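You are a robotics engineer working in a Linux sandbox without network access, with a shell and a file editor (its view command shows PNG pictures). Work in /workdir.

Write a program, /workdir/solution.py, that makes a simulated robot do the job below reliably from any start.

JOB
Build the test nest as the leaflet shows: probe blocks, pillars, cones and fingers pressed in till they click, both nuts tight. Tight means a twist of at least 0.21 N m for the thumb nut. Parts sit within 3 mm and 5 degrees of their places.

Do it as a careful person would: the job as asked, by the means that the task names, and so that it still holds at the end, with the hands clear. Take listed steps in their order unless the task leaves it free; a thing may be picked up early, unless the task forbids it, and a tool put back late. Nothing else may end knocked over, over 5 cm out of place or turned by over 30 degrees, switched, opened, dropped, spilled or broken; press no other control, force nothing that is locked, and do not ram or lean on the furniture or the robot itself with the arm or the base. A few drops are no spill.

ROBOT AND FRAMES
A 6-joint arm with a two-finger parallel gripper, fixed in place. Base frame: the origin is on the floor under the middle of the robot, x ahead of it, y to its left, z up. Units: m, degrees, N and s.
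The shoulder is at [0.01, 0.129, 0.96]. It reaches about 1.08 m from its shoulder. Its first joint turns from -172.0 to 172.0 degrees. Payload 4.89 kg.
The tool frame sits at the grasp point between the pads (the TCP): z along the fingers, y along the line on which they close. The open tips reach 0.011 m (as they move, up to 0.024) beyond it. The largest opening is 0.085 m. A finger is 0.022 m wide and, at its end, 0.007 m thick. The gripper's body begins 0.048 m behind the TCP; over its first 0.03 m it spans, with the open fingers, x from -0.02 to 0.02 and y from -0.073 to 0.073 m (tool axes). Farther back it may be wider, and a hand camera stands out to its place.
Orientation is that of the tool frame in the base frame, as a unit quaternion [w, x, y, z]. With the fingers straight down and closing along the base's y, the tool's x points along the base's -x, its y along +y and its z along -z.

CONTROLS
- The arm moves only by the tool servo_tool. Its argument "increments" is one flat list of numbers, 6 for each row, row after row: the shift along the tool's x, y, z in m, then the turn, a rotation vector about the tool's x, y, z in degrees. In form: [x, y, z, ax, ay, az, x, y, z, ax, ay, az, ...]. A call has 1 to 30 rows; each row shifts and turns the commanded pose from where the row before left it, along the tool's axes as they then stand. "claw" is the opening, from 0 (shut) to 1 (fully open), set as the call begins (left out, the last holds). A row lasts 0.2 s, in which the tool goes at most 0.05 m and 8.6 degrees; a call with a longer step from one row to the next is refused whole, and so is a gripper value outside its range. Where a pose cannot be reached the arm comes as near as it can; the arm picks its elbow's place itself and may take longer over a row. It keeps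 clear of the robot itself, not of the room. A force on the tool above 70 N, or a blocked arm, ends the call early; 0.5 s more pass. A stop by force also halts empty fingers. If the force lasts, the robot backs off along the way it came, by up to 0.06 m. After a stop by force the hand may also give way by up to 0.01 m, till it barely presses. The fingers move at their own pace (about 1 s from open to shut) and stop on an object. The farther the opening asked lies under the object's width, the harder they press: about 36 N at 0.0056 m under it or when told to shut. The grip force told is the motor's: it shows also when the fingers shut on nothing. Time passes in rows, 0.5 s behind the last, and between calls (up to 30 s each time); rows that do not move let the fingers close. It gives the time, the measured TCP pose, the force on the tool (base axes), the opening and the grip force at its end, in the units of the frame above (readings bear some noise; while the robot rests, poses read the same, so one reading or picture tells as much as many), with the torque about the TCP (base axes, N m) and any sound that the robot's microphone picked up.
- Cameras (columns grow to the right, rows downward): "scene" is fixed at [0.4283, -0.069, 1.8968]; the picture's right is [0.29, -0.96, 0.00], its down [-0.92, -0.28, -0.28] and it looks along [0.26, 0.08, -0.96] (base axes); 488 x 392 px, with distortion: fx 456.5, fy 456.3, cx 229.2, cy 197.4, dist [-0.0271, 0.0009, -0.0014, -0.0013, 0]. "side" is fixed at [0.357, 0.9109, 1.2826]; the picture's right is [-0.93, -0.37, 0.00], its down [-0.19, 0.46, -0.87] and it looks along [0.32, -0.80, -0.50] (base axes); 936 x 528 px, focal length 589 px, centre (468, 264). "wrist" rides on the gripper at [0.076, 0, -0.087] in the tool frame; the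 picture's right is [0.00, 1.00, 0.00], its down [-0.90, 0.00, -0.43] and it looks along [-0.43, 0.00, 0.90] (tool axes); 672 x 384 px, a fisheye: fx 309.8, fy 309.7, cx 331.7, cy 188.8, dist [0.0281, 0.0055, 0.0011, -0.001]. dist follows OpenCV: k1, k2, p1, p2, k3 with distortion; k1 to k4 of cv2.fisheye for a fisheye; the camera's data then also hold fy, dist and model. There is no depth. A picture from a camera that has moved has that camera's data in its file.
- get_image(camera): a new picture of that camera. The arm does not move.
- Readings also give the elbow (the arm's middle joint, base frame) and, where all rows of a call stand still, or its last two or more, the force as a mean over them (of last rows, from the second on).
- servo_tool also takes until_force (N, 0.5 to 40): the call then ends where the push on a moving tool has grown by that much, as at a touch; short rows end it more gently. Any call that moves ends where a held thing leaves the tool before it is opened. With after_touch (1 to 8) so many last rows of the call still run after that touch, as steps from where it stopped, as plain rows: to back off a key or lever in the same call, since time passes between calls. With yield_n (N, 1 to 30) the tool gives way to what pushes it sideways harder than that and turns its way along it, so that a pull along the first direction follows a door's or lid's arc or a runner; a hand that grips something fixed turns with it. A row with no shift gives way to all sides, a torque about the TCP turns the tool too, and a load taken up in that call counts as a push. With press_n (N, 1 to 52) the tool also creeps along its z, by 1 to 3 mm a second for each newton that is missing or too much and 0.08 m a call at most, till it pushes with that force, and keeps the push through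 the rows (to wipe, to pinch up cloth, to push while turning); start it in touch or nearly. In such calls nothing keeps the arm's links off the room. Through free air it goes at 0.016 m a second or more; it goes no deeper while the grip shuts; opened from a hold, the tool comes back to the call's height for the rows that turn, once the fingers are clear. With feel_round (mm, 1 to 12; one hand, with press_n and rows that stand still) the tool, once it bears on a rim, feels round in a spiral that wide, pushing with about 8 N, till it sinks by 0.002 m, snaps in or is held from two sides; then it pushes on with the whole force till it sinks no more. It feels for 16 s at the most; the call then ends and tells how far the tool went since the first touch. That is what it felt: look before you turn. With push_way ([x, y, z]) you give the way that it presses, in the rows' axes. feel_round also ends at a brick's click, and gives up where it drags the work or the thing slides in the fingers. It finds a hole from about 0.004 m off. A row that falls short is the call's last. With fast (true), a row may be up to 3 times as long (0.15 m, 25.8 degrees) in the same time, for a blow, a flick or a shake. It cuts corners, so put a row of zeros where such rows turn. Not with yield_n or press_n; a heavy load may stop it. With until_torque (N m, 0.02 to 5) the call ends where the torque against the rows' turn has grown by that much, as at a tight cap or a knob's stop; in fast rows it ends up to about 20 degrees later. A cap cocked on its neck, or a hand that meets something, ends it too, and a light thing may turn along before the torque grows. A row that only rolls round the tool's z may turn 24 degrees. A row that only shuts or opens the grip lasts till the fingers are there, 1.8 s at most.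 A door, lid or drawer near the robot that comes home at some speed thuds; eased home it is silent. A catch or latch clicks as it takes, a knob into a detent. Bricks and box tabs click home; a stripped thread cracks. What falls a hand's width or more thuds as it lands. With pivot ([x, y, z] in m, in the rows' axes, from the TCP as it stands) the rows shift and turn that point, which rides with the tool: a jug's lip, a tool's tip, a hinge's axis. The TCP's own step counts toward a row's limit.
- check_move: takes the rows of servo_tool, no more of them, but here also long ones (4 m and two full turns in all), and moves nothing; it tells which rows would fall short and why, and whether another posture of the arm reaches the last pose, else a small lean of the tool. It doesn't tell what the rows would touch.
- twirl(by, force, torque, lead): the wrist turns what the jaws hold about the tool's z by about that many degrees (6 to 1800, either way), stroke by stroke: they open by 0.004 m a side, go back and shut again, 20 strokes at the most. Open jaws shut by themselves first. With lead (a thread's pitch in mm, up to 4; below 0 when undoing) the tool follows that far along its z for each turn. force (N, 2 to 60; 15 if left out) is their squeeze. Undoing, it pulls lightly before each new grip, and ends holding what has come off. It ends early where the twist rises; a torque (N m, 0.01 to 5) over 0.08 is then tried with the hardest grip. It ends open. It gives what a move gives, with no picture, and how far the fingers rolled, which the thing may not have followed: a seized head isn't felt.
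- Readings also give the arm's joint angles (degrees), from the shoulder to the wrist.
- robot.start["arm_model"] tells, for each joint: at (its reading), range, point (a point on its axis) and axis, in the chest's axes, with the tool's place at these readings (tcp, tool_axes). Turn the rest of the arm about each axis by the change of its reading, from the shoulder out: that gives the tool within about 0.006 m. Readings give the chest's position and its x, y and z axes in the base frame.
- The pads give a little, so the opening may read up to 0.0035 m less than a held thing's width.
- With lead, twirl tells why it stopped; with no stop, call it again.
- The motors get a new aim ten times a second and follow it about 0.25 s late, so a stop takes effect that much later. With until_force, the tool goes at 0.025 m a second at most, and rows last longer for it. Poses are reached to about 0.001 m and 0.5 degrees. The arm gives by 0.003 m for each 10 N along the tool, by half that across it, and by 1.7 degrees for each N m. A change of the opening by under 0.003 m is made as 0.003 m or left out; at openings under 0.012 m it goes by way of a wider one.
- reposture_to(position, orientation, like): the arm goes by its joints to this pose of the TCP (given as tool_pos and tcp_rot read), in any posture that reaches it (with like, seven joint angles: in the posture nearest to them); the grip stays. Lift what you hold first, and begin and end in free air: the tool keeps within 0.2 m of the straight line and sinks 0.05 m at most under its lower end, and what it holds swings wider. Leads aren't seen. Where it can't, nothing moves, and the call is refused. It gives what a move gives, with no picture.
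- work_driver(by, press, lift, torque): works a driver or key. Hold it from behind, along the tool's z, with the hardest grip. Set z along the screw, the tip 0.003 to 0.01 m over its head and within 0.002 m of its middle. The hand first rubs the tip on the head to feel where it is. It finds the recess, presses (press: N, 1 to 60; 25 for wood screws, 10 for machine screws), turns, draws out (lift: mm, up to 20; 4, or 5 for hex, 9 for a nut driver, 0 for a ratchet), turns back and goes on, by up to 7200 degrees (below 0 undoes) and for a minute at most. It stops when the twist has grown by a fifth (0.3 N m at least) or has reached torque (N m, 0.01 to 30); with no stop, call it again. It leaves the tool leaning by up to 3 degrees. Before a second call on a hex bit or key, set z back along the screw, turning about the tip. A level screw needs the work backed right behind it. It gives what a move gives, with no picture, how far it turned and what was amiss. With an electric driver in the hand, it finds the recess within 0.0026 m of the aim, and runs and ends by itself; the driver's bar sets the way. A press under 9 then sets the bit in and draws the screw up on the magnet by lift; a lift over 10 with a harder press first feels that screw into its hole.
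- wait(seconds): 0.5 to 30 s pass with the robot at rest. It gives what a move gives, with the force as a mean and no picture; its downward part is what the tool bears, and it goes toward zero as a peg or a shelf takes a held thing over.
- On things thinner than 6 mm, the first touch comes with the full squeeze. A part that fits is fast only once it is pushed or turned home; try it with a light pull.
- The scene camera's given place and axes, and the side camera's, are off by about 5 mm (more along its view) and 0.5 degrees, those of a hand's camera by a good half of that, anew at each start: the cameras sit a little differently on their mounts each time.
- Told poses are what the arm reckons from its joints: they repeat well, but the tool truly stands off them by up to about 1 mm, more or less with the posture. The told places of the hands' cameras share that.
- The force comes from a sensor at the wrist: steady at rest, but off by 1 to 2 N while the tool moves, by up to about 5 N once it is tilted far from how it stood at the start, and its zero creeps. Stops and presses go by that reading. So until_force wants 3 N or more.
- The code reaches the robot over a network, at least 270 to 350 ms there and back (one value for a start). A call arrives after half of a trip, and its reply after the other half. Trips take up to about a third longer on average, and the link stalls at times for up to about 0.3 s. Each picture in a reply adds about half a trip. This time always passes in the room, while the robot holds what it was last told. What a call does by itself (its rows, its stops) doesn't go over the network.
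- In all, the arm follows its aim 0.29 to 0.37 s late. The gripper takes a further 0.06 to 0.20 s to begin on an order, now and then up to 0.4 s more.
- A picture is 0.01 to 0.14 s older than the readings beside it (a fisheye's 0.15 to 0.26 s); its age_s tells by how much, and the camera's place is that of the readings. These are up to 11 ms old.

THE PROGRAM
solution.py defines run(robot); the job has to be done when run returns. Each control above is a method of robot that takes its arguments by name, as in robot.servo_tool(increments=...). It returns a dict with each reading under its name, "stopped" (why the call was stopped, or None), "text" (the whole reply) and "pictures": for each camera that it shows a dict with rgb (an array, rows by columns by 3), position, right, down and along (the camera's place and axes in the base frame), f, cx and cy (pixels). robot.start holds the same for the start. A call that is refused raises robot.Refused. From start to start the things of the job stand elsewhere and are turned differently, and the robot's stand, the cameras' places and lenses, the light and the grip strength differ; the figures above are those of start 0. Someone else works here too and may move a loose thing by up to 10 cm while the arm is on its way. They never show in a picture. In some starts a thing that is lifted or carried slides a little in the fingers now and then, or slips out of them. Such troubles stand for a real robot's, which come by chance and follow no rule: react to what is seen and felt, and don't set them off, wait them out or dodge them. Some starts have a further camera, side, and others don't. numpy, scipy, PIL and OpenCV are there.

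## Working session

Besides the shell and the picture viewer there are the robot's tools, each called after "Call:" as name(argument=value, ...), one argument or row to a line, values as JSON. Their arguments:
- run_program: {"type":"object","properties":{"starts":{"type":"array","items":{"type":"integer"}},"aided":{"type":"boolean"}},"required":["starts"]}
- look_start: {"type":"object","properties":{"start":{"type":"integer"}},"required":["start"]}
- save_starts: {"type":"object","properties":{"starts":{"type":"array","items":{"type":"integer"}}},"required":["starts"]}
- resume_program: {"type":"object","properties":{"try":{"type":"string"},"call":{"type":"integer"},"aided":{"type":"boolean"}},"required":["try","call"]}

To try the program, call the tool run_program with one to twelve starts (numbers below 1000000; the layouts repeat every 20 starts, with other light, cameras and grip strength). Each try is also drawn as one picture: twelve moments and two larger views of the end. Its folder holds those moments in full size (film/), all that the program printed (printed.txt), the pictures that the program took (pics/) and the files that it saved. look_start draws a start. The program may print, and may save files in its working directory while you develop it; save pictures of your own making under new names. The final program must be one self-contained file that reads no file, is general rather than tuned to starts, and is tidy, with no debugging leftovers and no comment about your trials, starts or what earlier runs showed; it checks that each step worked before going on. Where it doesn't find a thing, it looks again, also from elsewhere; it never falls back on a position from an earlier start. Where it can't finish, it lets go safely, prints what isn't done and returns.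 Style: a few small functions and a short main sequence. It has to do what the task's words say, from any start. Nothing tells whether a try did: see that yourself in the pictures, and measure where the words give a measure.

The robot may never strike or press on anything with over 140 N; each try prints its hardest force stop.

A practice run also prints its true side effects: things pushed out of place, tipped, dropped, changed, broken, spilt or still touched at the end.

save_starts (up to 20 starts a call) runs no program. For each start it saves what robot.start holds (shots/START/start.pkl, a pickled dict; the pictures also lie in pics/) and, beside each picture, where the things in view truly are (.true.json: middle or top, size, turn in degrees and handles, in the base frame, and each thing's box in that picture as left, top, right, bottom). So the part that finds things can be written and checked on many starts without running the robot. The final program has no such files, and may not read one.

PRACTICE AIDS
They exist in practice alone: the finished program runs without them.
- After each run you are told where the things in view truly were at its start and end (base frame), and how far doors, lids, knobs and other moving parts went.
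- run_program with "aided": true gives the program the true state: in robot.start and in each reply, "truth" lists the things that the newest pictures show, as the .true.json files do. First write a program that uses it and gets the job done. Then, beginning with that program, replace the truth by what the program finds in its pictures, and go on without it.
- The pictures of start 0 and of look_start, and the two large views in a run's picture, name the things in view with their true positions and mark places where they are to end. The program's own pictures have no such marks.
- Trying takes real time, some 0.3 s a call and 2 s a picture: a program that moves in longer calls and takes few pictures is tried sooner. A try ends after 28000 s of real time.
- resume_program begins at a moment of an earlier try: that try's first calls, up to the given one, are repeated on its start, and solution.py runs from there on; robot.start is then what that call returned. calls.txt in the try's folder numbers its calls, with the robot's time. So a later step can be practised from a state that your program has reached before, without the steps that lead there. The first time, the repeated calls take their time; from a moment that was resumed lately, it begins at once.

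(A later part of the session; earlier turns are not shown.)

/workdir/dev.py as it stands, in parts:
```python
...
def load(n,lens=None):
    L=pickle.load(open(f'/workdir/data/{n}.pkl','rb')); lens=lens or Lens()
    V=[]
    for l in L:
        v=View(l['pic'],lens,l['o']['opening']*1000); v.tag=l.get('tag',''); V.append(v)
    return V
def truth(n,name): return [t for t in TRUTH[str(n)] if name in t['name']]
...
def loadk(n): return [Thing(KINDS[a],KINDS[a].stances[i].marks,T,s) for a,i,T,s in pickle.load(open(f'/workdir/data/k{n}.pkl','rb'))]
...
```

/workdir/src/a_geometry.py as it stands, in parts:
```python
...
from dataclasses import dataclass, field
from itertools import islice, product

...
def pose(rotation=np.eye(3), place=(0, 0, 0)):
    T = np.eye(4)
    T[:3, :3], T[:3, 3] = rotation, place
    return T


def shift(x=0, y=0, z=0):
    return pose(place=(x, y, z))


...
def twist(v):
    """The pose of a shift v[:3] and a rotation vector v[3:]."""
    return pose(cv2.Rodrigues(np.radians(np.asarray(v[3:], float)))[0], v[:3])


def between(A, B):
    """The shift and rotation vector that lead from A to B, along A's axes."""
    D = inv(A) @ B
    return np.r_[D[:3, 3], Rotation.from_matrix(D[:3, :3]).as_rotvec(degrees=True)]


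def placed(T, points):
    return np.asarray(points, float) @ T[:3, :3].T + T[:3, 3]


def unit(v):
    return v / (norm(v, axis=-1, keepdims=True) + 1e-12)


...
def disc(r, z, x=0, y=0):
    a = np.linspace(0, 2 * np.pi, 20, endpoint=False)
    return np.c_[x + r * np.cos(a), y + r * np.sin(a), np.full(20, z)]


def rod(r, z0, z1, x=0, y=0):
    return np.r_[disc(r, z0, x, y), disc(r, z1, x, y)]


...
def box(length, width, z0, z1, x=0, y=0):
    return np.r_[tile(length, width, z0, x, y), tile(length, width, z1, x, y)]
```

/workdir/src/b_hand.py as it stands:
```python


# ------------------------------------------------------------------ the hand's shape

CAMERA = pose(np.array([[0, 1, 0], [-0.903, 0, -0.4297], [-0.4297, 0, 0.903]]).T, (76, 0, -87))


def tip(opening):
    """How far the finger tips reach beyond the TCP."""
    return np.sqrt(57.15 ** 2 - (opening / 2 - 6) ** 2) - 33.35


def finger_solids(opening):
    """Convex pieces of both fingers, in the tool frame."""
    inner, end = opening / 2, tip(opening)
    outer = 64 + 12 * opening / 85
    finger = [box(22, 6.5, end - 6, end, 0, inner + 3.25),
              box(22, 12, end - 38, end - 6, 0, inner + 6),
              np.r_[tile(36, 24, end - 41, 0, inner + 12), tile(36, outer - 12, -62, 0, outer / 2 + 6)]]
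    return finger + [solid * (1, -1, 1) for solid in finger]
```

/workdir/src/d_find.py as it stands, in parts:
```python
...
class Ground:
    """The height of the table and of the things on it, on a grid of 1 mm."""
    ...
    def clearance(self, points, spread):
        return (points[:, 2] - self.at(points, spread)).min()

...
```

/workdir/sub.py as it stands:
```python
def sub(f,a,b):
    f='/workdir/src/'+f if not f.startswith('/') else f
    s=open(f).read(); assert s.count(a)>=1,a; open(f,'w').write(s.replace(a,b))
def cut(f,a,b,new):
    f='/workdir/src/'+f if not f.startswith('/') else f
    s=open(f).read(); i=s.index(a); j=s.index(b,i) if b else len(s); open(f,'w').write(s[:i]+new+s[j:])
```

```bash
cd /workdir; cat solution.py | tail -70; ls runs; ls v | head -50
```

```text
        rows=[]
        for T in Ts:
            D=inv(s.cmd)@T; rows.append(np.r_[D[:3,3],Rot.from_matrix(D[:3,:3]).as_rotvec(degrees=True)]); s.cmd=T
        rows+=[[0]*6]*still
        for i in range(0,len(rows),30):
            s.rows(rows[i:i+30],**kw)
            if s.o['stopped'] or 'press_n' in kw or 'yield_n' in kw: s.cmd=s.T; break
    def line(s,T,step=0.04,**kw):
        rv=Rot.from_matrix(s.cmd[:3,:3].T@T[:3,:3]).as_rotvec(); d=T[:3,3]-s.cmd[:3,3]
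        n=int(max(1,np.ceil(np.linalg.norm(d)/step),np.ceil(np.degrees(np.linalg.norm(rv))/8)))
        s.path([pose(s.cmd[:3,:3]@Rot.from_rotvec(rv*i/n).as_matrix(),s.cmd[:3,3]+d*i/n) for i in range(1,n+1)],**kw)
    def joint(s,T,speed=1,**kw):
        q0=ik(s.cmd[:3,3],s.cmd[:3,:3]); q1=ik(T[:3,3],T[:3,:3]); assert q1 is not None
        n=1
        while True:
            P=[s.cmd]+[pose(*fk(q0+(q1-q0)*i/n)[::-1]) for i in range(1,n)]+[T]
            Ds=[inv(P[i])@P[i+1] for i in range(n)]
            if all(np.linalg.norm(D[:3,3])<0.048*speed and np.degrees(Rot.from_matrix(D[:3,:3]).magnitude())<8.4*speed for D in Ds): break
            n+=1
        if speed>1: kw['fast']=True
        s.path(P[1:],**kw)
    def fine(s,T,n=3,tol=0.00025):
        for i in range(n):
            e=T[:3,3]-s.p
            if np.linalg.norm(e)<tol: break
            s.line(up(pose(T[:3,:3],s.cmd[:3,3]),e))
    def grip(s,w):
        s.rows([[0]*6],claw=w/0.085); s.show('grip')
    def touch(s,d,f=4,step=0.002,**kw):
        s.line(up(s.cmd,d),step=step,until_force=f,**kw)
def lying_grasp(theta,w,r,s2,clear=0.001,flip=False):
    """tool pose in the part's frame: z axis, x up when lying"""
    t=np.radians(theta); n=np.array([1.,0,0]); a=Z
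    z=-(np.cos(t)*n+np.sin(t)*a); x=np.cos(t)*a-np.sin(t)*n
    c2=s2*a+(clear-r+0.022*np.sin(t))*n
    return frame(-x if flip else x,z,c2+0.011*x-tip(w)*z)
import sys
CAM=np.array([0.076,0,-0.087]); ALONG=np.array([-0.43,0,0.903])
def viewpose(target,dist,yaw,pitch):
    R=Rz(yaw)@Ry(pitch)@DOWN
    return pose(R,np.array(target)-dist*(R@ALONG)-R@CAM)
def run(robot):
    sys.stdout=open('out.txt','w',buffering=1)
    a=B(robot)
    seen={}
    def shot(T,tag):
        a.joint(T,speed=2.5,still=1); a.snap(); LOG[-1]['tag']=tag
        for t in LOG[-1]['truth'] or []: seen[(t['name'],tuple(t['centre']))]=t
    def best(target,dist,yaws,pitches):
        for p in pitches:
            for y in yaws:
                T=viewpose(target,dist,y,p); q=ik(T[:3,3],T[:3,:3])
                if q is not None and q[2]>15: return T
    a.line(up(a.cmd,1.05-a.p[2]))
    ys=[-0.5,-0.28,-0.06,0.16,0.38,0.6]
    for y in ys: shot(best([0.54,y,0.74],0.36,[70],[15,10,5,0]),'survey')
    for y in ys[::-1]: shot(best([0.80,y,0.74],0.36,[-70,-50,-30,0,30],[15,10,5,0,-5,-10,-15]),'survey')
    T={t['name']:t for t in seen.values()}
    b=np.array(T['nest base']['centre']); b[2]=0.76
    for yaw in (-140,-60,20,100):
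        shot(best(b,0.27,[yaw],[10,5,0,-5]),'calib')
    for t in sorted(seen.values(),key=lambda t:t['centre'][1]):
        if t['name']=='nest base': continue
        c=np.array(t['centre']); az=np.degrees(np.arctan2(c[1],c[0]))
        big=t['size'][0]>0.1
        V=best(c,0.25 if big else 0.21,[az],[15,10,5,0,-5,-10,-15,-20,-25,-30] if c[0]<b[0]+0.1 else [-5,-10,-15,-20,-25,-30,-40])
        if V is None: print('no view',t); continue
        U=up(V,0.06); U=U if ik(U[:3,3],U[:3,:3]) is not None else V
        a.joint(U,speed=2.5); shot(V,t["name"]+str(t["centre"])); a.line(U)
    pickle.dump(LOG,open('log.pkl','wb'))
002_start0
003_start1
003_start3
004_start1
005_start1
006_start1
007_start0
007_start1
007_start2
007_start3
007_start4
007_start5
007_start6
007_start7
007_start8
007_start9
008_start10
008_start11
008_start12
008_start13
008_start14
008_start15
008_start16
008_start17
008_start18
008_start19
a.jpg
a.png
b.jpg
b.png
m0.jpg
m1.jpg
m2.jpg
m3.jpg
m4.jpg
```

View /workdir/start0/pics/000_side.png

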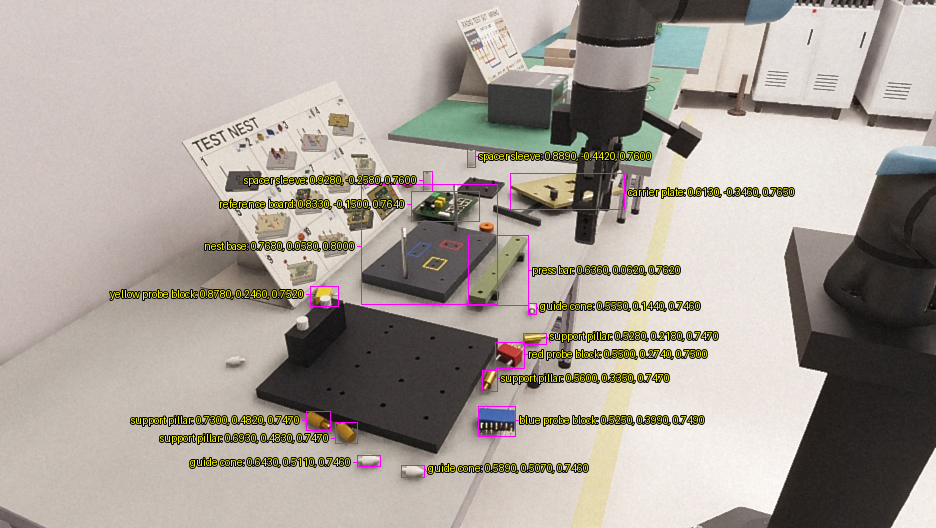

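View /workdir/start0/pics/000_scene.png

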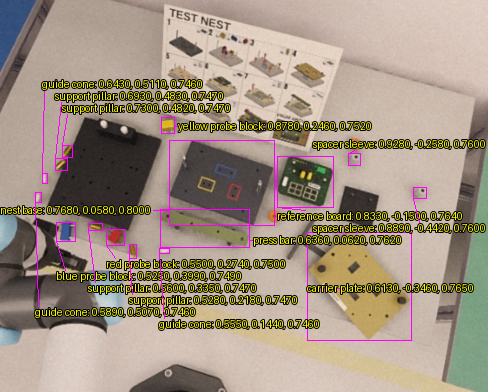

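```bash
cd /workdir; cat t4.py; export OMP_NUM_THREADS=1 OPENBLAS_NUM_THREADS=1; python t4.py 1 3; python - <<'EOF'
import json
T=json.load(open('/workdir/data/truth.json'))
for n in ('0','7'):
    for t in T[n]: print(n,t)
EOF
```

```text
exec(open('dev.py').read())
sheet([topview(loads(n)[1],loadk(n)) for n in map(int,sys.argv[1:])],1)
0 {'name': 'nest base', 'centre': [0.768, 0.058, 0.8], 'size': [0.23, 0.16, 0.119], 'yaw': 87.0, 'tilt': 0, 'foot_top_z': [0.74, 0.859]}
0 {'name': 'carrier plate', 'centre': [0.613, -0.346, 0.765], 'size': [0.22, 0.146, 0.03], 'yaw': -123.0, 'tilt': 5, 'foot_top_z': [0.74, 0.791]}
0 {'name': 'reference board', 'centre': [0.833, -0.15, 0.764], 'size': [0.125, 0.11, 0.017], 'yaw': -92.0, 'tilt': 0, 'foot_top_z': [0.756, 0.773]}
0 {'name': 'spacer sleeve', 'centre': [0.889, -0.442, 0.76], 'size': [0.02, 0.02, 0.04], 'yaw': -172.0, 'tilt': 0, 'foot_top_z': [0.74, 0.78]}
0 {'name': 'spacer sleeve', 'centre': [0.928, -0.258, 0.76], 'size': [0.02, 0.02, 0.04], 'yaw': -155.0, 'tilt': 0, 'foot_top_z': [0.74, 0.78]}
0 {'name': 'press bar', 'centre': [0.636, 0.062, 0.762], 'size': [0.226, 0.03, 0.012], 'yaw': -90.0, 'tilt': 0, 'foot_top_z': [0.756, 0.768]}
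0 {'name': 'red probe block', 'centre': [0.55, 0.274, 0.75], 'size': [0.02, 0.032, 0.041], 'yaw': -127.0, 'tilt': 90, 'foot_top_z': [0.74, 0.76]}
0 {'name': 'blue probe block', 'centre': [0.525, 0.399, 0.749], 'size': [0.046, 0.018, 0.041], 'yaw': -163.0, 'tilt': 90, 'foot_top_z': [0.74, 0.758]}
0 {'name': 'yellow probe block', 'centre': [0.878, 0.246, 0.752], 'size': [0.032, 0.024, 0.041], 'yaw': 115.0, 'tilt': 90, 'foot_top_z': [0.74, 0.764]}
0 {'name': 'support pillar', 'centre': [0.56, 0.335, 0.747], 'size': [0.014, 0.014, 0.034], 'yaw': 92.0, 'tilt': 90, 'foot_top_z': [0.74, 0.754]}
0 {'name': 'support pillar', 'centre': [0.73, 0.482, 0.747], 'size': [0.014, 0.014, 0.034], 'yaw': 169.0, 'tilt': 90, 'foot_top_z': [0.74, 0.754]}
0 {'name': 'support pillar', 'centre': [0.693, 0.483, 0.747], 'size': [0.014, 0.014, 0.034], 'yaw': -25.0, 'tilt': 90, 'foot_top_z': [0.74, 0.754]}
0 {'name': 'support pillar', 'centre': [0.528, 0.218, 0.747], 'size': [0.014, 0.014, 0.034], 'yaw': -149.0, 'tilt': 90, 'foot_top_z': [0.74, 0.754]}
0 {'name': 'guide cone', 'centre': [0.643, 0.511, 0.746], 'size': [0.012, 0.012, 0.026], 'yaw': -155.0, 'tilt': 90, 'foot_top_z': [0.74, 0.752]}
0 {'name': 'guide cone', 'centre': [0.589, 0.507, 0.746], 'size': [0.012, 0.012, 0.026], 'yaw': -166.0, 'tilt': 90, 'foot_top_z': [0.74, 0.752]}
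0 {'name': 'guide cone', 'centre': [0.555, 0.144, 0.746], 'size': [0.012, 0.012, 0.026], 'yaw': -72.0, 'tilt': 90, 'foot_top_z': [0.74, 0.752]}
7 {'name': 'nest base', 'centre': [0.655, -0.02, 0.8], 'size': [0.23, 0.16, 0.119], 'yaw': -90.0, 'tilt': 0, 'foot_top_z': [0.74, 0.859]}
7 {'name': 'carrier plate', 'centre': [0.544, -0.299, 0.771], 'size': [0.22, 0.146, 0.03], 'yaw': 88.0, 'tilt': 0, 'foot_top_z': [0.756, 0.786]}
7 {'name': 'reference board', 'centre': [0.734, -0.285, 0.764], 'size': [0.125, 0.11, 0.017], 'yaw': -91.0, 'tilt': 0, 'foot_top_z': [0.756, 0.773]}
7 {'name': 'spacer sleeve', 'centre': [0.837, -0.512, 0.76], 'size': [0.02, 0.02, 0.04], 'yaw': 8.0, 'tilt': 0, 'foot_top_z': [0.74, 0.78]}
7 {'name': 'spacer sleeve', 'centre': [0.778, -0.372, 0.749], 'size': [0.02, 0.02, 0.04], 'yaw': -93.0, 'tilt': 90, 'foot_top_z': [0.736, 0.762]}
7 {'name': 'press bar', 'centre': [0.5, -0.02, 0.762], 'size': [0.226, 0.03, 0.012], 'yaw': -90.0, 'tilt': 0, 'foot_top_z': [0.756, 0.768]}
7 {'name': 'red probe block', 'centre': [0.716, 0.387, 0.753], 'size': [0.02, 0.032, 0.041], 'yaw': 75.0, 'tilt': 111, 'foot_top_z': [0.736, 0.77]}
7 {'name': 'blue probe block', 'centre': [0.495, 0.12, 0.749], 'size': [0.046, 0.018, 0.041], 'yaw': -11.0, 'tilt': 90, 'foot_top_z': [0.74, 0.758]}
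7 {'name': 'yellow probe block', 'centre': [0.665, 0.133, 0.754], 'size': [0.032, 0.024, 0.041], 'yaw': -6.0, 'tilt': 105, 'foot_top_z': [0.737, 0.771]}
7 {'name': 'support pillar', 'centre': [0.79, 0.26, 0.747], 'size': [0.014, 0.014, 0.034], 'yaw': -36.0, 'tilt': 90, 'foot_top_z': [0.74, 0.754]}
7 {'name': 'support pillar', 'centre': [0.544, 0.037, 0.747], 'size': [0.014, 0.014, 0.034], 'yaw': -162.0, 'tilt': 90, 'foot_top_z': [0.74, 0.754]}
7 {'name': 'support pillar', 'centre': [0.447, -0.077, 0.747], 'size': [0.014, 0.014, 0.034], 'yaw': 100.0, 'tilt': 90, 'foot_top_z': [0.74, 0.754]}
7 {'name': 'support pillar', 'centre': [0.453, 0.011, 0.747], 'size': [0.014, 0.014, 0.034], 'yaw': 136.0, 'tilt': 90, 'foot_top_z': [0.74, 0.754]}
7 {'name': 'guide cone', 'centre': [0.543, 0.45, 0.746], 'size': [0.012, 0.012, 0.026], 'yaw': -79.0, 'tilt': 90, 'foot_top_z': [0.74, 0.752]}
7 {'name': 'guide cone', 'centre': [0.59, 0.119, 0.746], 'size': [0.012, 0.012, 0.026], 'yaw': 148.0, 'tilt': 90, 'foot_top_z': [0.74, 0.752]}
7 {'name': 'guide cone', 'centre': [0.775, 0.1, 0.746], 'size': [0.012, 0.012, 0.026], 'yaw': -133.0, 'tilt': 90, 'foot_top_z': [0.74, 0.752]}
```

View /workdir/v/a.jpg

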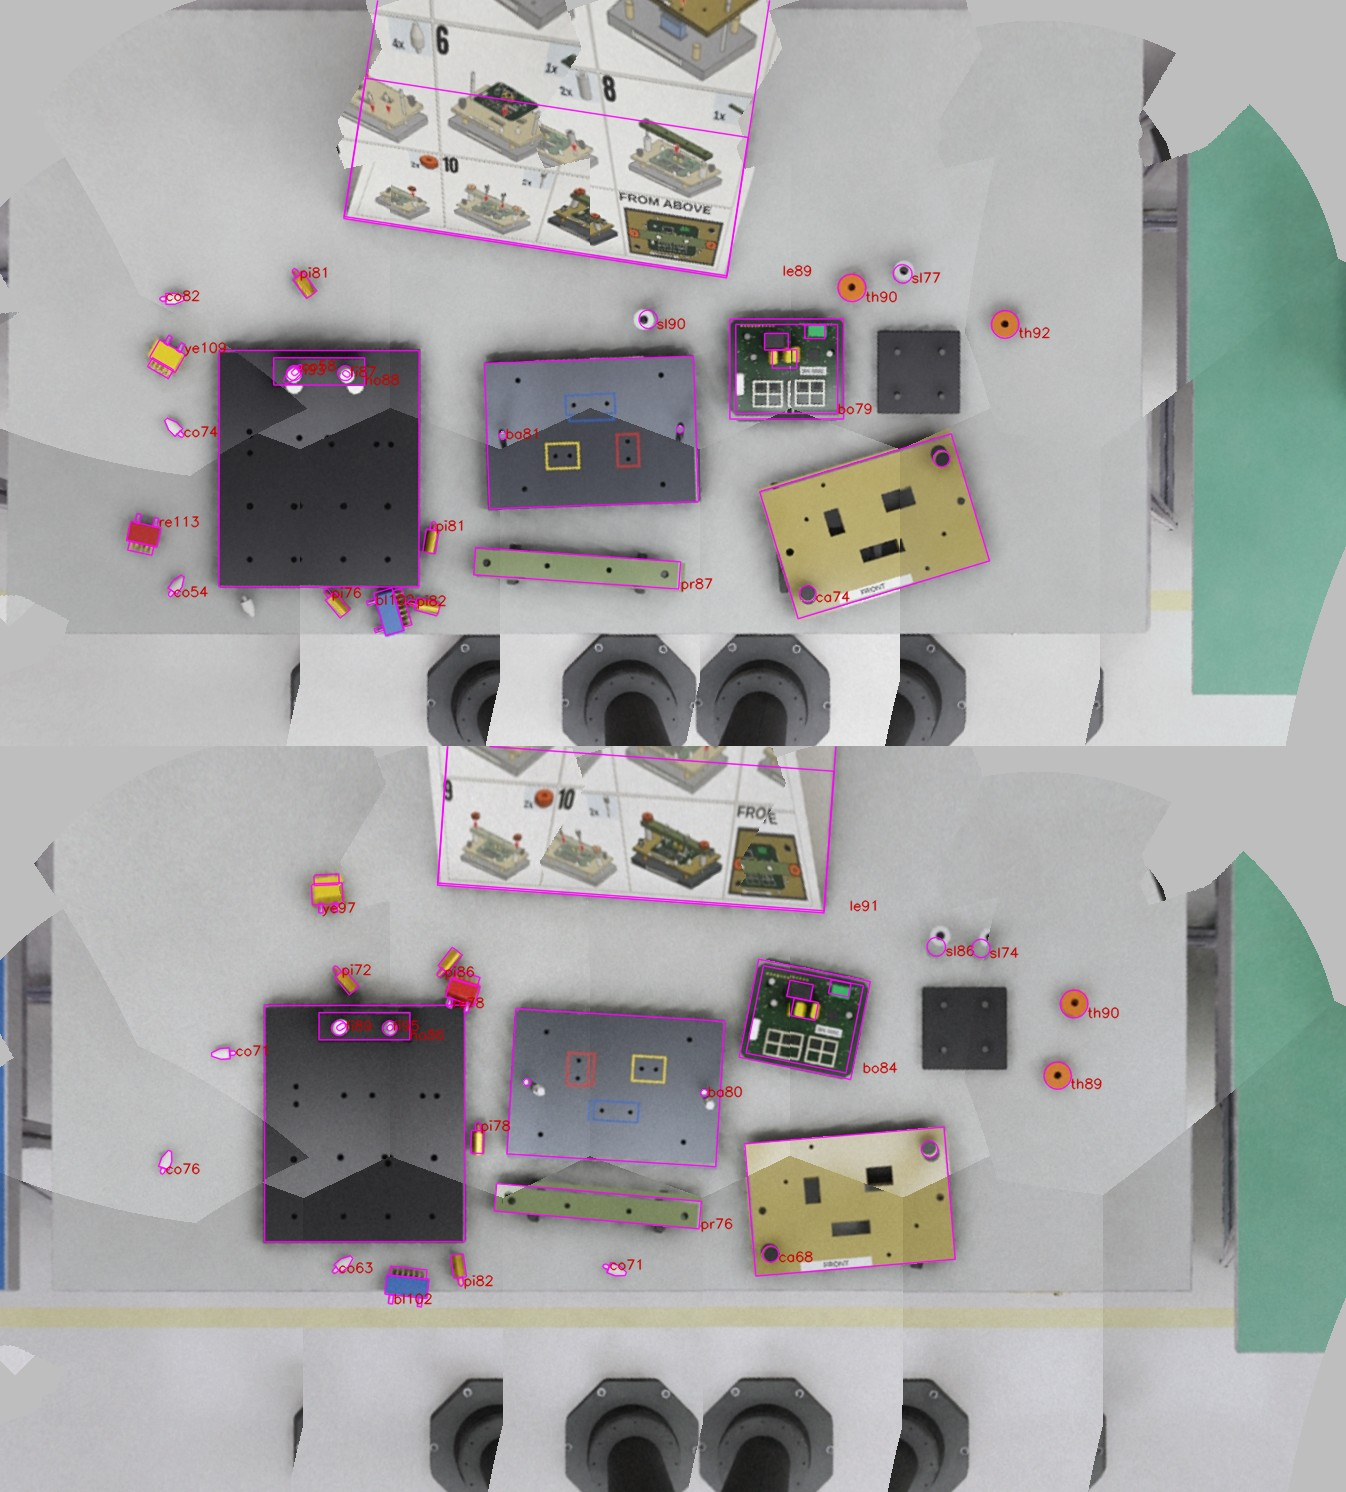

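```bash
cd /workdir; python - <<'EOF'
import pickle,glob,numpy as np
for n in (0,5,11,19):
    s=pickle.load(open(f'shots/{n}/start.pkl','rb'))
    if n==0: print(s.keys()); print(s['arm_model']); print({k:v for k,v in s['pictures']['wrist'].items() if k!='rgb'})
    print(n,s['tool_pos'],s['tcp_rot'],s.get('chest position'),s.get('chest axes'),s.get('joint angles'),list(s['pictures']))
L=pickle.load(open('data/3.pkl','rb')); print(L[5]['o']); print({k:v for k,v in L[5]['pic'].items() if k!='rgb'})
EOF
```

```text
dict_keys(['stopped', 'text', 't', 'tool_pos', 'tcp_rot', 'wrist_force', 'ft_torque', 'opening', 'grip_force', 'joint angles', 'elbow', 'chest position', 'chest axes', 'pictures', 'arm_model'])
{'at': [21.25, 1.1, 0.0, 111.06, 112.14, 89.94, 21.25], 'range': [[-170.0, 170.0], [-95.0, 112.0], [0.0, 0.0], [2.0, 164.0], [-66.0, 273.0], [-170.0, 170.0], [-175.0, 175.0]], 'point': [[0.06, 0.0, 0.0], [0.01, 0.1286, 0.0], [0.01, 0.1286, 0.0], [0.065, 0.0095, 0.4249], [0.4034, 0.141, 0.2771], [0.3574, 0.2594, 0.2771], [0.4505, 0.2957, 0.1771]], 'axis': [[0.0, 0.0, 1.0], [-0.3624, 0.932, 0.0], [0.0, 0.0, 0.0], [-0.3624, 0.932, 0.0], [0.3624, -0.932, 0.0], [-0.932, -0.3624, 0.0002], [-0.0006, 0.001, -1.0]], 'slides': [False, False, False, False, False, False, False], 'tcp': [0.4505, 0.2959, 0.035], 'tool_axes': [[-1.0, 0.0001, 0.0006], [0.0001, 1.0, 0.001], [-0.0006, 0.001, -1.0]]}
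{'position': array([0.3736, 0.295 , 1.0816]), 'right': array([ 0.0019,  1.    , -0.0018]), 'down': array([ 0.9038, -0.001 ,  0.4281]), 'along': array([ 0.4281, -0.0026, -0.9038]), 'f': 309.8, 'cx': 331.7, 'cy': 188.8, 'fy': 309.7, 'dist': array([ 0.0281,  0.0055,  0.0011, -0.001 ]), 'model': 'fisheye', 'age_s': 0.194}
0 [0.4507, 0.2958, 0.9949] [0.0, 0.0, 1.0, 0.001] [-0.0001, -0.0, 0.96] [[1.0, -0.0004, 0.0], [0.0004, 1.0, 0.0], [0.0, 0.0, 1.0]] [21.2, 1.1, 0.0, 111.1, 112.1, 89.9, 21.3] ['scene', 'wrist', 'side']
5 [0.3425, 0.4308, 0.9883] [0.0, 0.0, 1.0, 0.0] [0.0001, -0.0001, 0.96] [[1.0, -0.0004, 0.0], [0.0004, 1.0, 0.0], [0.0, 0.0, 1.0]] [41.7, 4.9, 0.0, 108.1, 113.0, 90.0, 41.7] ['scene', 'wrist', 'side']
11 [0.451, -0.3227, 1.003] [0.0, 0.0, 1.0, 0.0] [0.0, 0.0001, 0.96] [[1.0, 0.0, 0.0], [0.0, 1.0, 0.0], [0.0, 0.0, 1.0]] [-54.9, 3.0, 0.0, 107.8, 110.8, 90.0, -54.9] ['scene', 'wrist', 'side']
19 [0.5123, 0.2088, 1.069] [0.0, 0.0, 1.0, 0.0] [0.0, -0.0002, 0.96] [[1.0, -0.0004, 0.0], [0.0004, 1.0, 0.0], [0.0, 0.0, 1.0]] [9.2, -0.7, 0.0, 101.5, 100.8, 90.0, 9.2] ['scene', 'wrist', 'side']
{'stopped': None, 'text': "t: 13.3\ntool_pos: [0.534, 0.5863, 0.9902]\ntcp_rot: [-0.107, -0.568, 0.813, -0.075]\nwrist_force: [0.7, -0.6, 1.4]\nft_torque: [0.12, 0.08, -0.03]\nopening: 0.0851\ngrip_force: 0.0\njoint angles: [43.0, 47.5, 0.0, 42.5, 76.5, 96.7, -26.1]\nelbow: [0.284, 0.2192, 1.247]\njoints allow a turn about the tool's z of: [200.0, -140.0]\nchest position: [-0.0002, 0.0001, 0.96]\nchest axes: [[1.0, 0.0003, 0.0], [-0.0003, 1.0, 0.0], [0.0, 0.0, 1.0]]", 't': 13.3, 'tool_pos': [0.534, 0.5863, 0.9902], 'tcp_rot': [-0.107, -0.568, 0.813, -0.075], 'wrist_force': [0.7, -0.6, 1.4], 'ft_torque': [0.12, 0.08, -0.03], 'opening': 0.0851, 'grip_force': 0.0, 'joint angles': [43.0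, 47.5, 0.0, 42.5, 76.5, 96.7, -26.1], 'elbow': [0.284, 0.2192, 1.247], "joints allow a turn about the tool's z of": [200.0, -140.0], 'chest position': [-0.0002, 0.0001, 0.96], 'chest axes': [[1.0, 0.0003, 0.0], [-0.0003, 1.0, 0.0], [0.0, 0.0, 1.0]]}
{'position': array([0.5161, 0.5371, 1.0937]), 'right': array([-9.391e-01,  3.434e-01, -4.000e-04]), 'down': array([0.3375, 0.9232, 0.1836]), 'along': array([ 0.0634,  0.1722, -0.9831]), 'f': 309.8, 'cx': 331.7, 'cy': 188.8, 'fy': 309.7, 'dist': array([ 0.0281,  0.0055,  0.0011, -0.001 ]), 'model': 'fisheye', 'age_s': 0.154}
```

```bash
cd /workdir; cat > src/e_reach.py <<'EOF'


# ------------------------------------------------------------------ where the arm can go

SHOULDER = np.array([60.0, 0, 960])
UPPER_ARM, FOREARM, SIDESTEP, WRIST, HAND = 425, 392, 134, 100, 242
JOINT_RANGES = np.array([(-165, 165), (-90, 107), (12, 159), (-61, 268), (20, 160), (-171, 171)])


def arm_plane(pan):
    """The normal of the plane that the arm bends in, and the direction in it at an angle from upright."""
    out = np.array([np.cos(pan), np.sin(pan), 0])
    return np.array([-out[1], out[0], 0]), lambda a: np.sin(a) * out + np.cos(a) * Z


def linkage(joints):
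    """The tool's pose at these joint angles, and the middles of the joints from the elbow on."""
    pan, lift, elbow, bend, swing, roll = np.radians(joints)
    side, ray = arm_plane(pan)
    ahead, up = ray(lift + elbow - bend + np.pi / 2), ray(lift + elbow - bend)
    chain = SHOULDER + np.cumsum([UPPER_ARM * ray(lift), FOREARM * ray(lift + elbow), SIDESTEP * side, WRIST * ahead], 0)
    z = np.cos(swing) * side - np.sin(swing) * up
    x = -np.cos(roll) * ahead - np.sin(roll) * np.cross(z, ahead)
    return pose(np.c_[x, np.cross(z, x), z], chain[-1] + HAND * z), chain


def joints_for(T):
    """The joint angles for a tool pose, elbow up, or None where it is out of reach."""
    x, z = T[:3, 0], T[:3, 2]
    wrist = T[:3, 3] - HAND * z - SHOULDER
    pan = np.arctan2(wrist[1], wrist[0]) - np.arcsin(min(SIDESTEP / np.hypot(*wrist[:2]), 1))
    side, ray = arm_plane(pan)
    pitch = np.arctan2(-z @ ray(np.pi / 2), -z[2])
    ahead = ray(pitch + np.pi / 2)
    far, high = (wrist - WRIST * ahead) @ np.c_[ray(np.pi / 2), Z]
    elbow = np.arccos(np.clip((far ** 2 + high ** 2 - UPPER_ARM ** 2 - FOREARM ** 2) / (2 * UPPER_ARM * FOREARM), -1, 1))
    lift = np.arctan2(far, high) - np.arctan2(FOREARM * np.sin(elbow), UPPER_ARM + FOREARM * np.cos(elbow))
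    joints = np.degrees([pan, lift, elbow, lift + elbow - pitch, np.arccos(np.clip(z @ side, -1, 1)),
                         np.arctan2(-x @ np.cross(z, ahead), -x @ ahead)])
    return joints if ((joints > JOINT_RANGES[:, 0]) & (joints < JOINT_RANGES[:, 1])).all() else None


def in_reach(*poses):
    return all(joints_for(T) is not None for T in poses)


def raised(T, height):
    return shift(z=height) @ T


def steps(A, B, length):
    """Poses on the straight way from A to B, at most that far apart."""
    way = between(A, B)
    count = int(max(norm(way[:3]) / length, norm(way[3:]) / 8)) + 1
    return [A @ twist(way * (i + 1) / count) for i in range(count)]


def swing(A, B, length):
    """Poses on the way from A to B with all joints turning evenly, at most that far apart."""
    first, last = joints_for(A), joints_for(B)
    count = int(abs(last - first).max() * 6 / length) + 1
    while True:
        poses = [linkage(first + (last - first) * i / count)[0] for i in range(1, count + 1)]
        ways = np.array([between(*pair) for pair in zip([A] + poses, poses)])
        excess = max(norm(ways[:, :3], axis=1).max(), 6 * norm(ways[:, 3:], axis=1).max()) / length
        if excess <= 1:
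            return poses
        count = int(count * excess) + 1


def is_clear(ground, T, opening, spread):
    """Whether the arm reaches a pose and stands free in it, the finger pads by that much to all sides."""
    joints = joints_for(T)
    if joints is None:
        return False
    pads, links, body = hand_points(round(opening))
    return (ground.clearance(placed(T, pads), spread) > -1.5 and ground.clearance(placed(T, links), spread + 3) > 2
            and ground.clearance(placed(T, body), 15) > 4
            and ground.clearance((linkage(joints)[1][:, None] + disc(45, -55)).reshape(-1, 3), 15) > 0)


def is_roomy(ground, T, opening, load):
    """Whether the hand and its load can pass through a pose with room to spare."""
    return is_clear(ground, raised(T, -15), opening, 12) and ground.clearance(placed(T, load), 12) > 15


def exits(ground, T, opening, load):
    """Poses with room to spare that a straight line leads to from T, the nearest first."""
    inward = unit((SHOULDER - T[:3, 3]) * (1, 1, 0))
    for rise, pulls in [(r, (0, r / 2, r)) for r in (0, 25, 50, 80, 120, 170, 230)] + [(200, (200,))]:
        for pull in pulls:
            U = shift(*inward * pull + Z * rise) @ T
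            if in_reach(U) and (not pull or all(is_clear(ground, P, opening, 2) and ground.clearance(placed(P, load), 2) > 0
                                                for P in steps(T, U, 10))):
                if is_roomy(ground, U, opening, load):
                    yield U
                break


def route(ground, start, goal, opening, load):
    """The two poses between which the arm can swing on its way from start to goal, or None."""
    pairs = product(exits(ground, start, opening, load), exits(ground, goal, opening, load))
    for A, B in sorted(pairs, key=lambda pair: norm(pair[0] - start) + norm(pair[1] - goal)):
        if all(is_roomy(ground, T, opening, load) for T in swing(A, B, 25)):
            return A, B
    return None
EOF
cat >> src/b_hand.py <<'EOF'


def surface(solids, step):
    """Points all over some convex pieces, about that far apart."""
    points = []
    for solid in solids:
        for a, b, c in solid[ConvexHull(solid).simplices]:
            n = int(max(norm(a - b), norm(b - c), norm(c - a)) / step) + 1
            i, j = np.nonzero(np.tri(n + 1))
            points.append(a + np.outer(i / n, b - a) + np.outer(j / n, c - b))
    points = np.concatenate(points)
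    return np.concatenate([points[np.unique((points / step).round(), axis=0, return_index=True)[1]], *solids])


@cache
def hand_points(opening):
    """Points on the finger pads, on the links that carry them, and on the rest of the hand."""
    fingers = finger_solids(opening)
    links = fingers[2::3] + [box(40, 128 + 24 * opening / 85, -80, -62), box(40, 60, -62, -48)]
    body = [rod(40, -200, -88), box(24, 44, -120, -83, -44), box(34, 30, -116, -80, 84), box(60, 24, -130, -105, 60)]
    return surface(fingers[:2] + fingers[3:5], 2), surface(links, 5), surface(body, 15)
EOF
python - <<'EOF'
exec(open('/workdir/sub.py').read())
sub('a_geometry.py','from itertools import','from functools import cache\nfrom itertools import')
EOF
cat > t7.py <<'EOF'
exec(open('dev.py').read())
L=pickle.load(open('data/3.pkl','rb'))
for l in L[::7]:
    o=l['o']; w,x,y,z=o['tcp_rot']; T=pose(Rotation.from_quat([x,y,z,w]).as_matrix(),1000*np.array(o['tool_pos']))
    q=joints_for(T); print(q,o['joint angles'],between(T,linkage(q)[0]))
print([len(p) for p in hand_points(20)])
g=Ground(loadk(3))
t=time.time(); is_clear(g,T,20,3); print(time.time()-t)
t=time.time()
for i in range(100): is_clear(g,T,20,3)
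print((time.time()-t)/100)
EOF
export OMP_NUM_THREADS=1 OPENBLAS_NUM_THREADS=1; python t7.py
```

```text
[ -54.07   26.77   82.5   117.58  102.28 -124.85] [-54.0, 26.8, 0.0, 82.5, 117.5, 102.3, -124.8] [ 0. -0. -0.  0. -0.  0.]
[14.48 49.58 41.77 89.99 74.82 84.34] [14.5, 49.6, 0.0, 41.8, 90.0, 74.9, 84.4] [-0. -0.  0.  0. -0.  0.]
[ -3.19  34.35  75.85 101.04  94.15 -23.09] [-3.2, 34.3, 0.0, 75.9, 101.1, 94.1, -23.1] [ 0.  0.  0. -0.  0. -0.]
[ -1.87  24.3   93.59 103.05  92.81 -10.76] [-1.8, 24.3, 0.0, 93.6, 103.1, 92.9, -10.8] [ 0.  0.  0.  0. -0.  0.]
[ 26.7   35.84  84.13 104.95  92.1   -8.14] [26.7, 35.8, 0.0, 84.1, 104.9, 92.1, -8.1] [ 0. -0. -0. -0. -0.  0.]
[1700, 1469, 351]
0.08836722373962402
0.0003394603729248047
```

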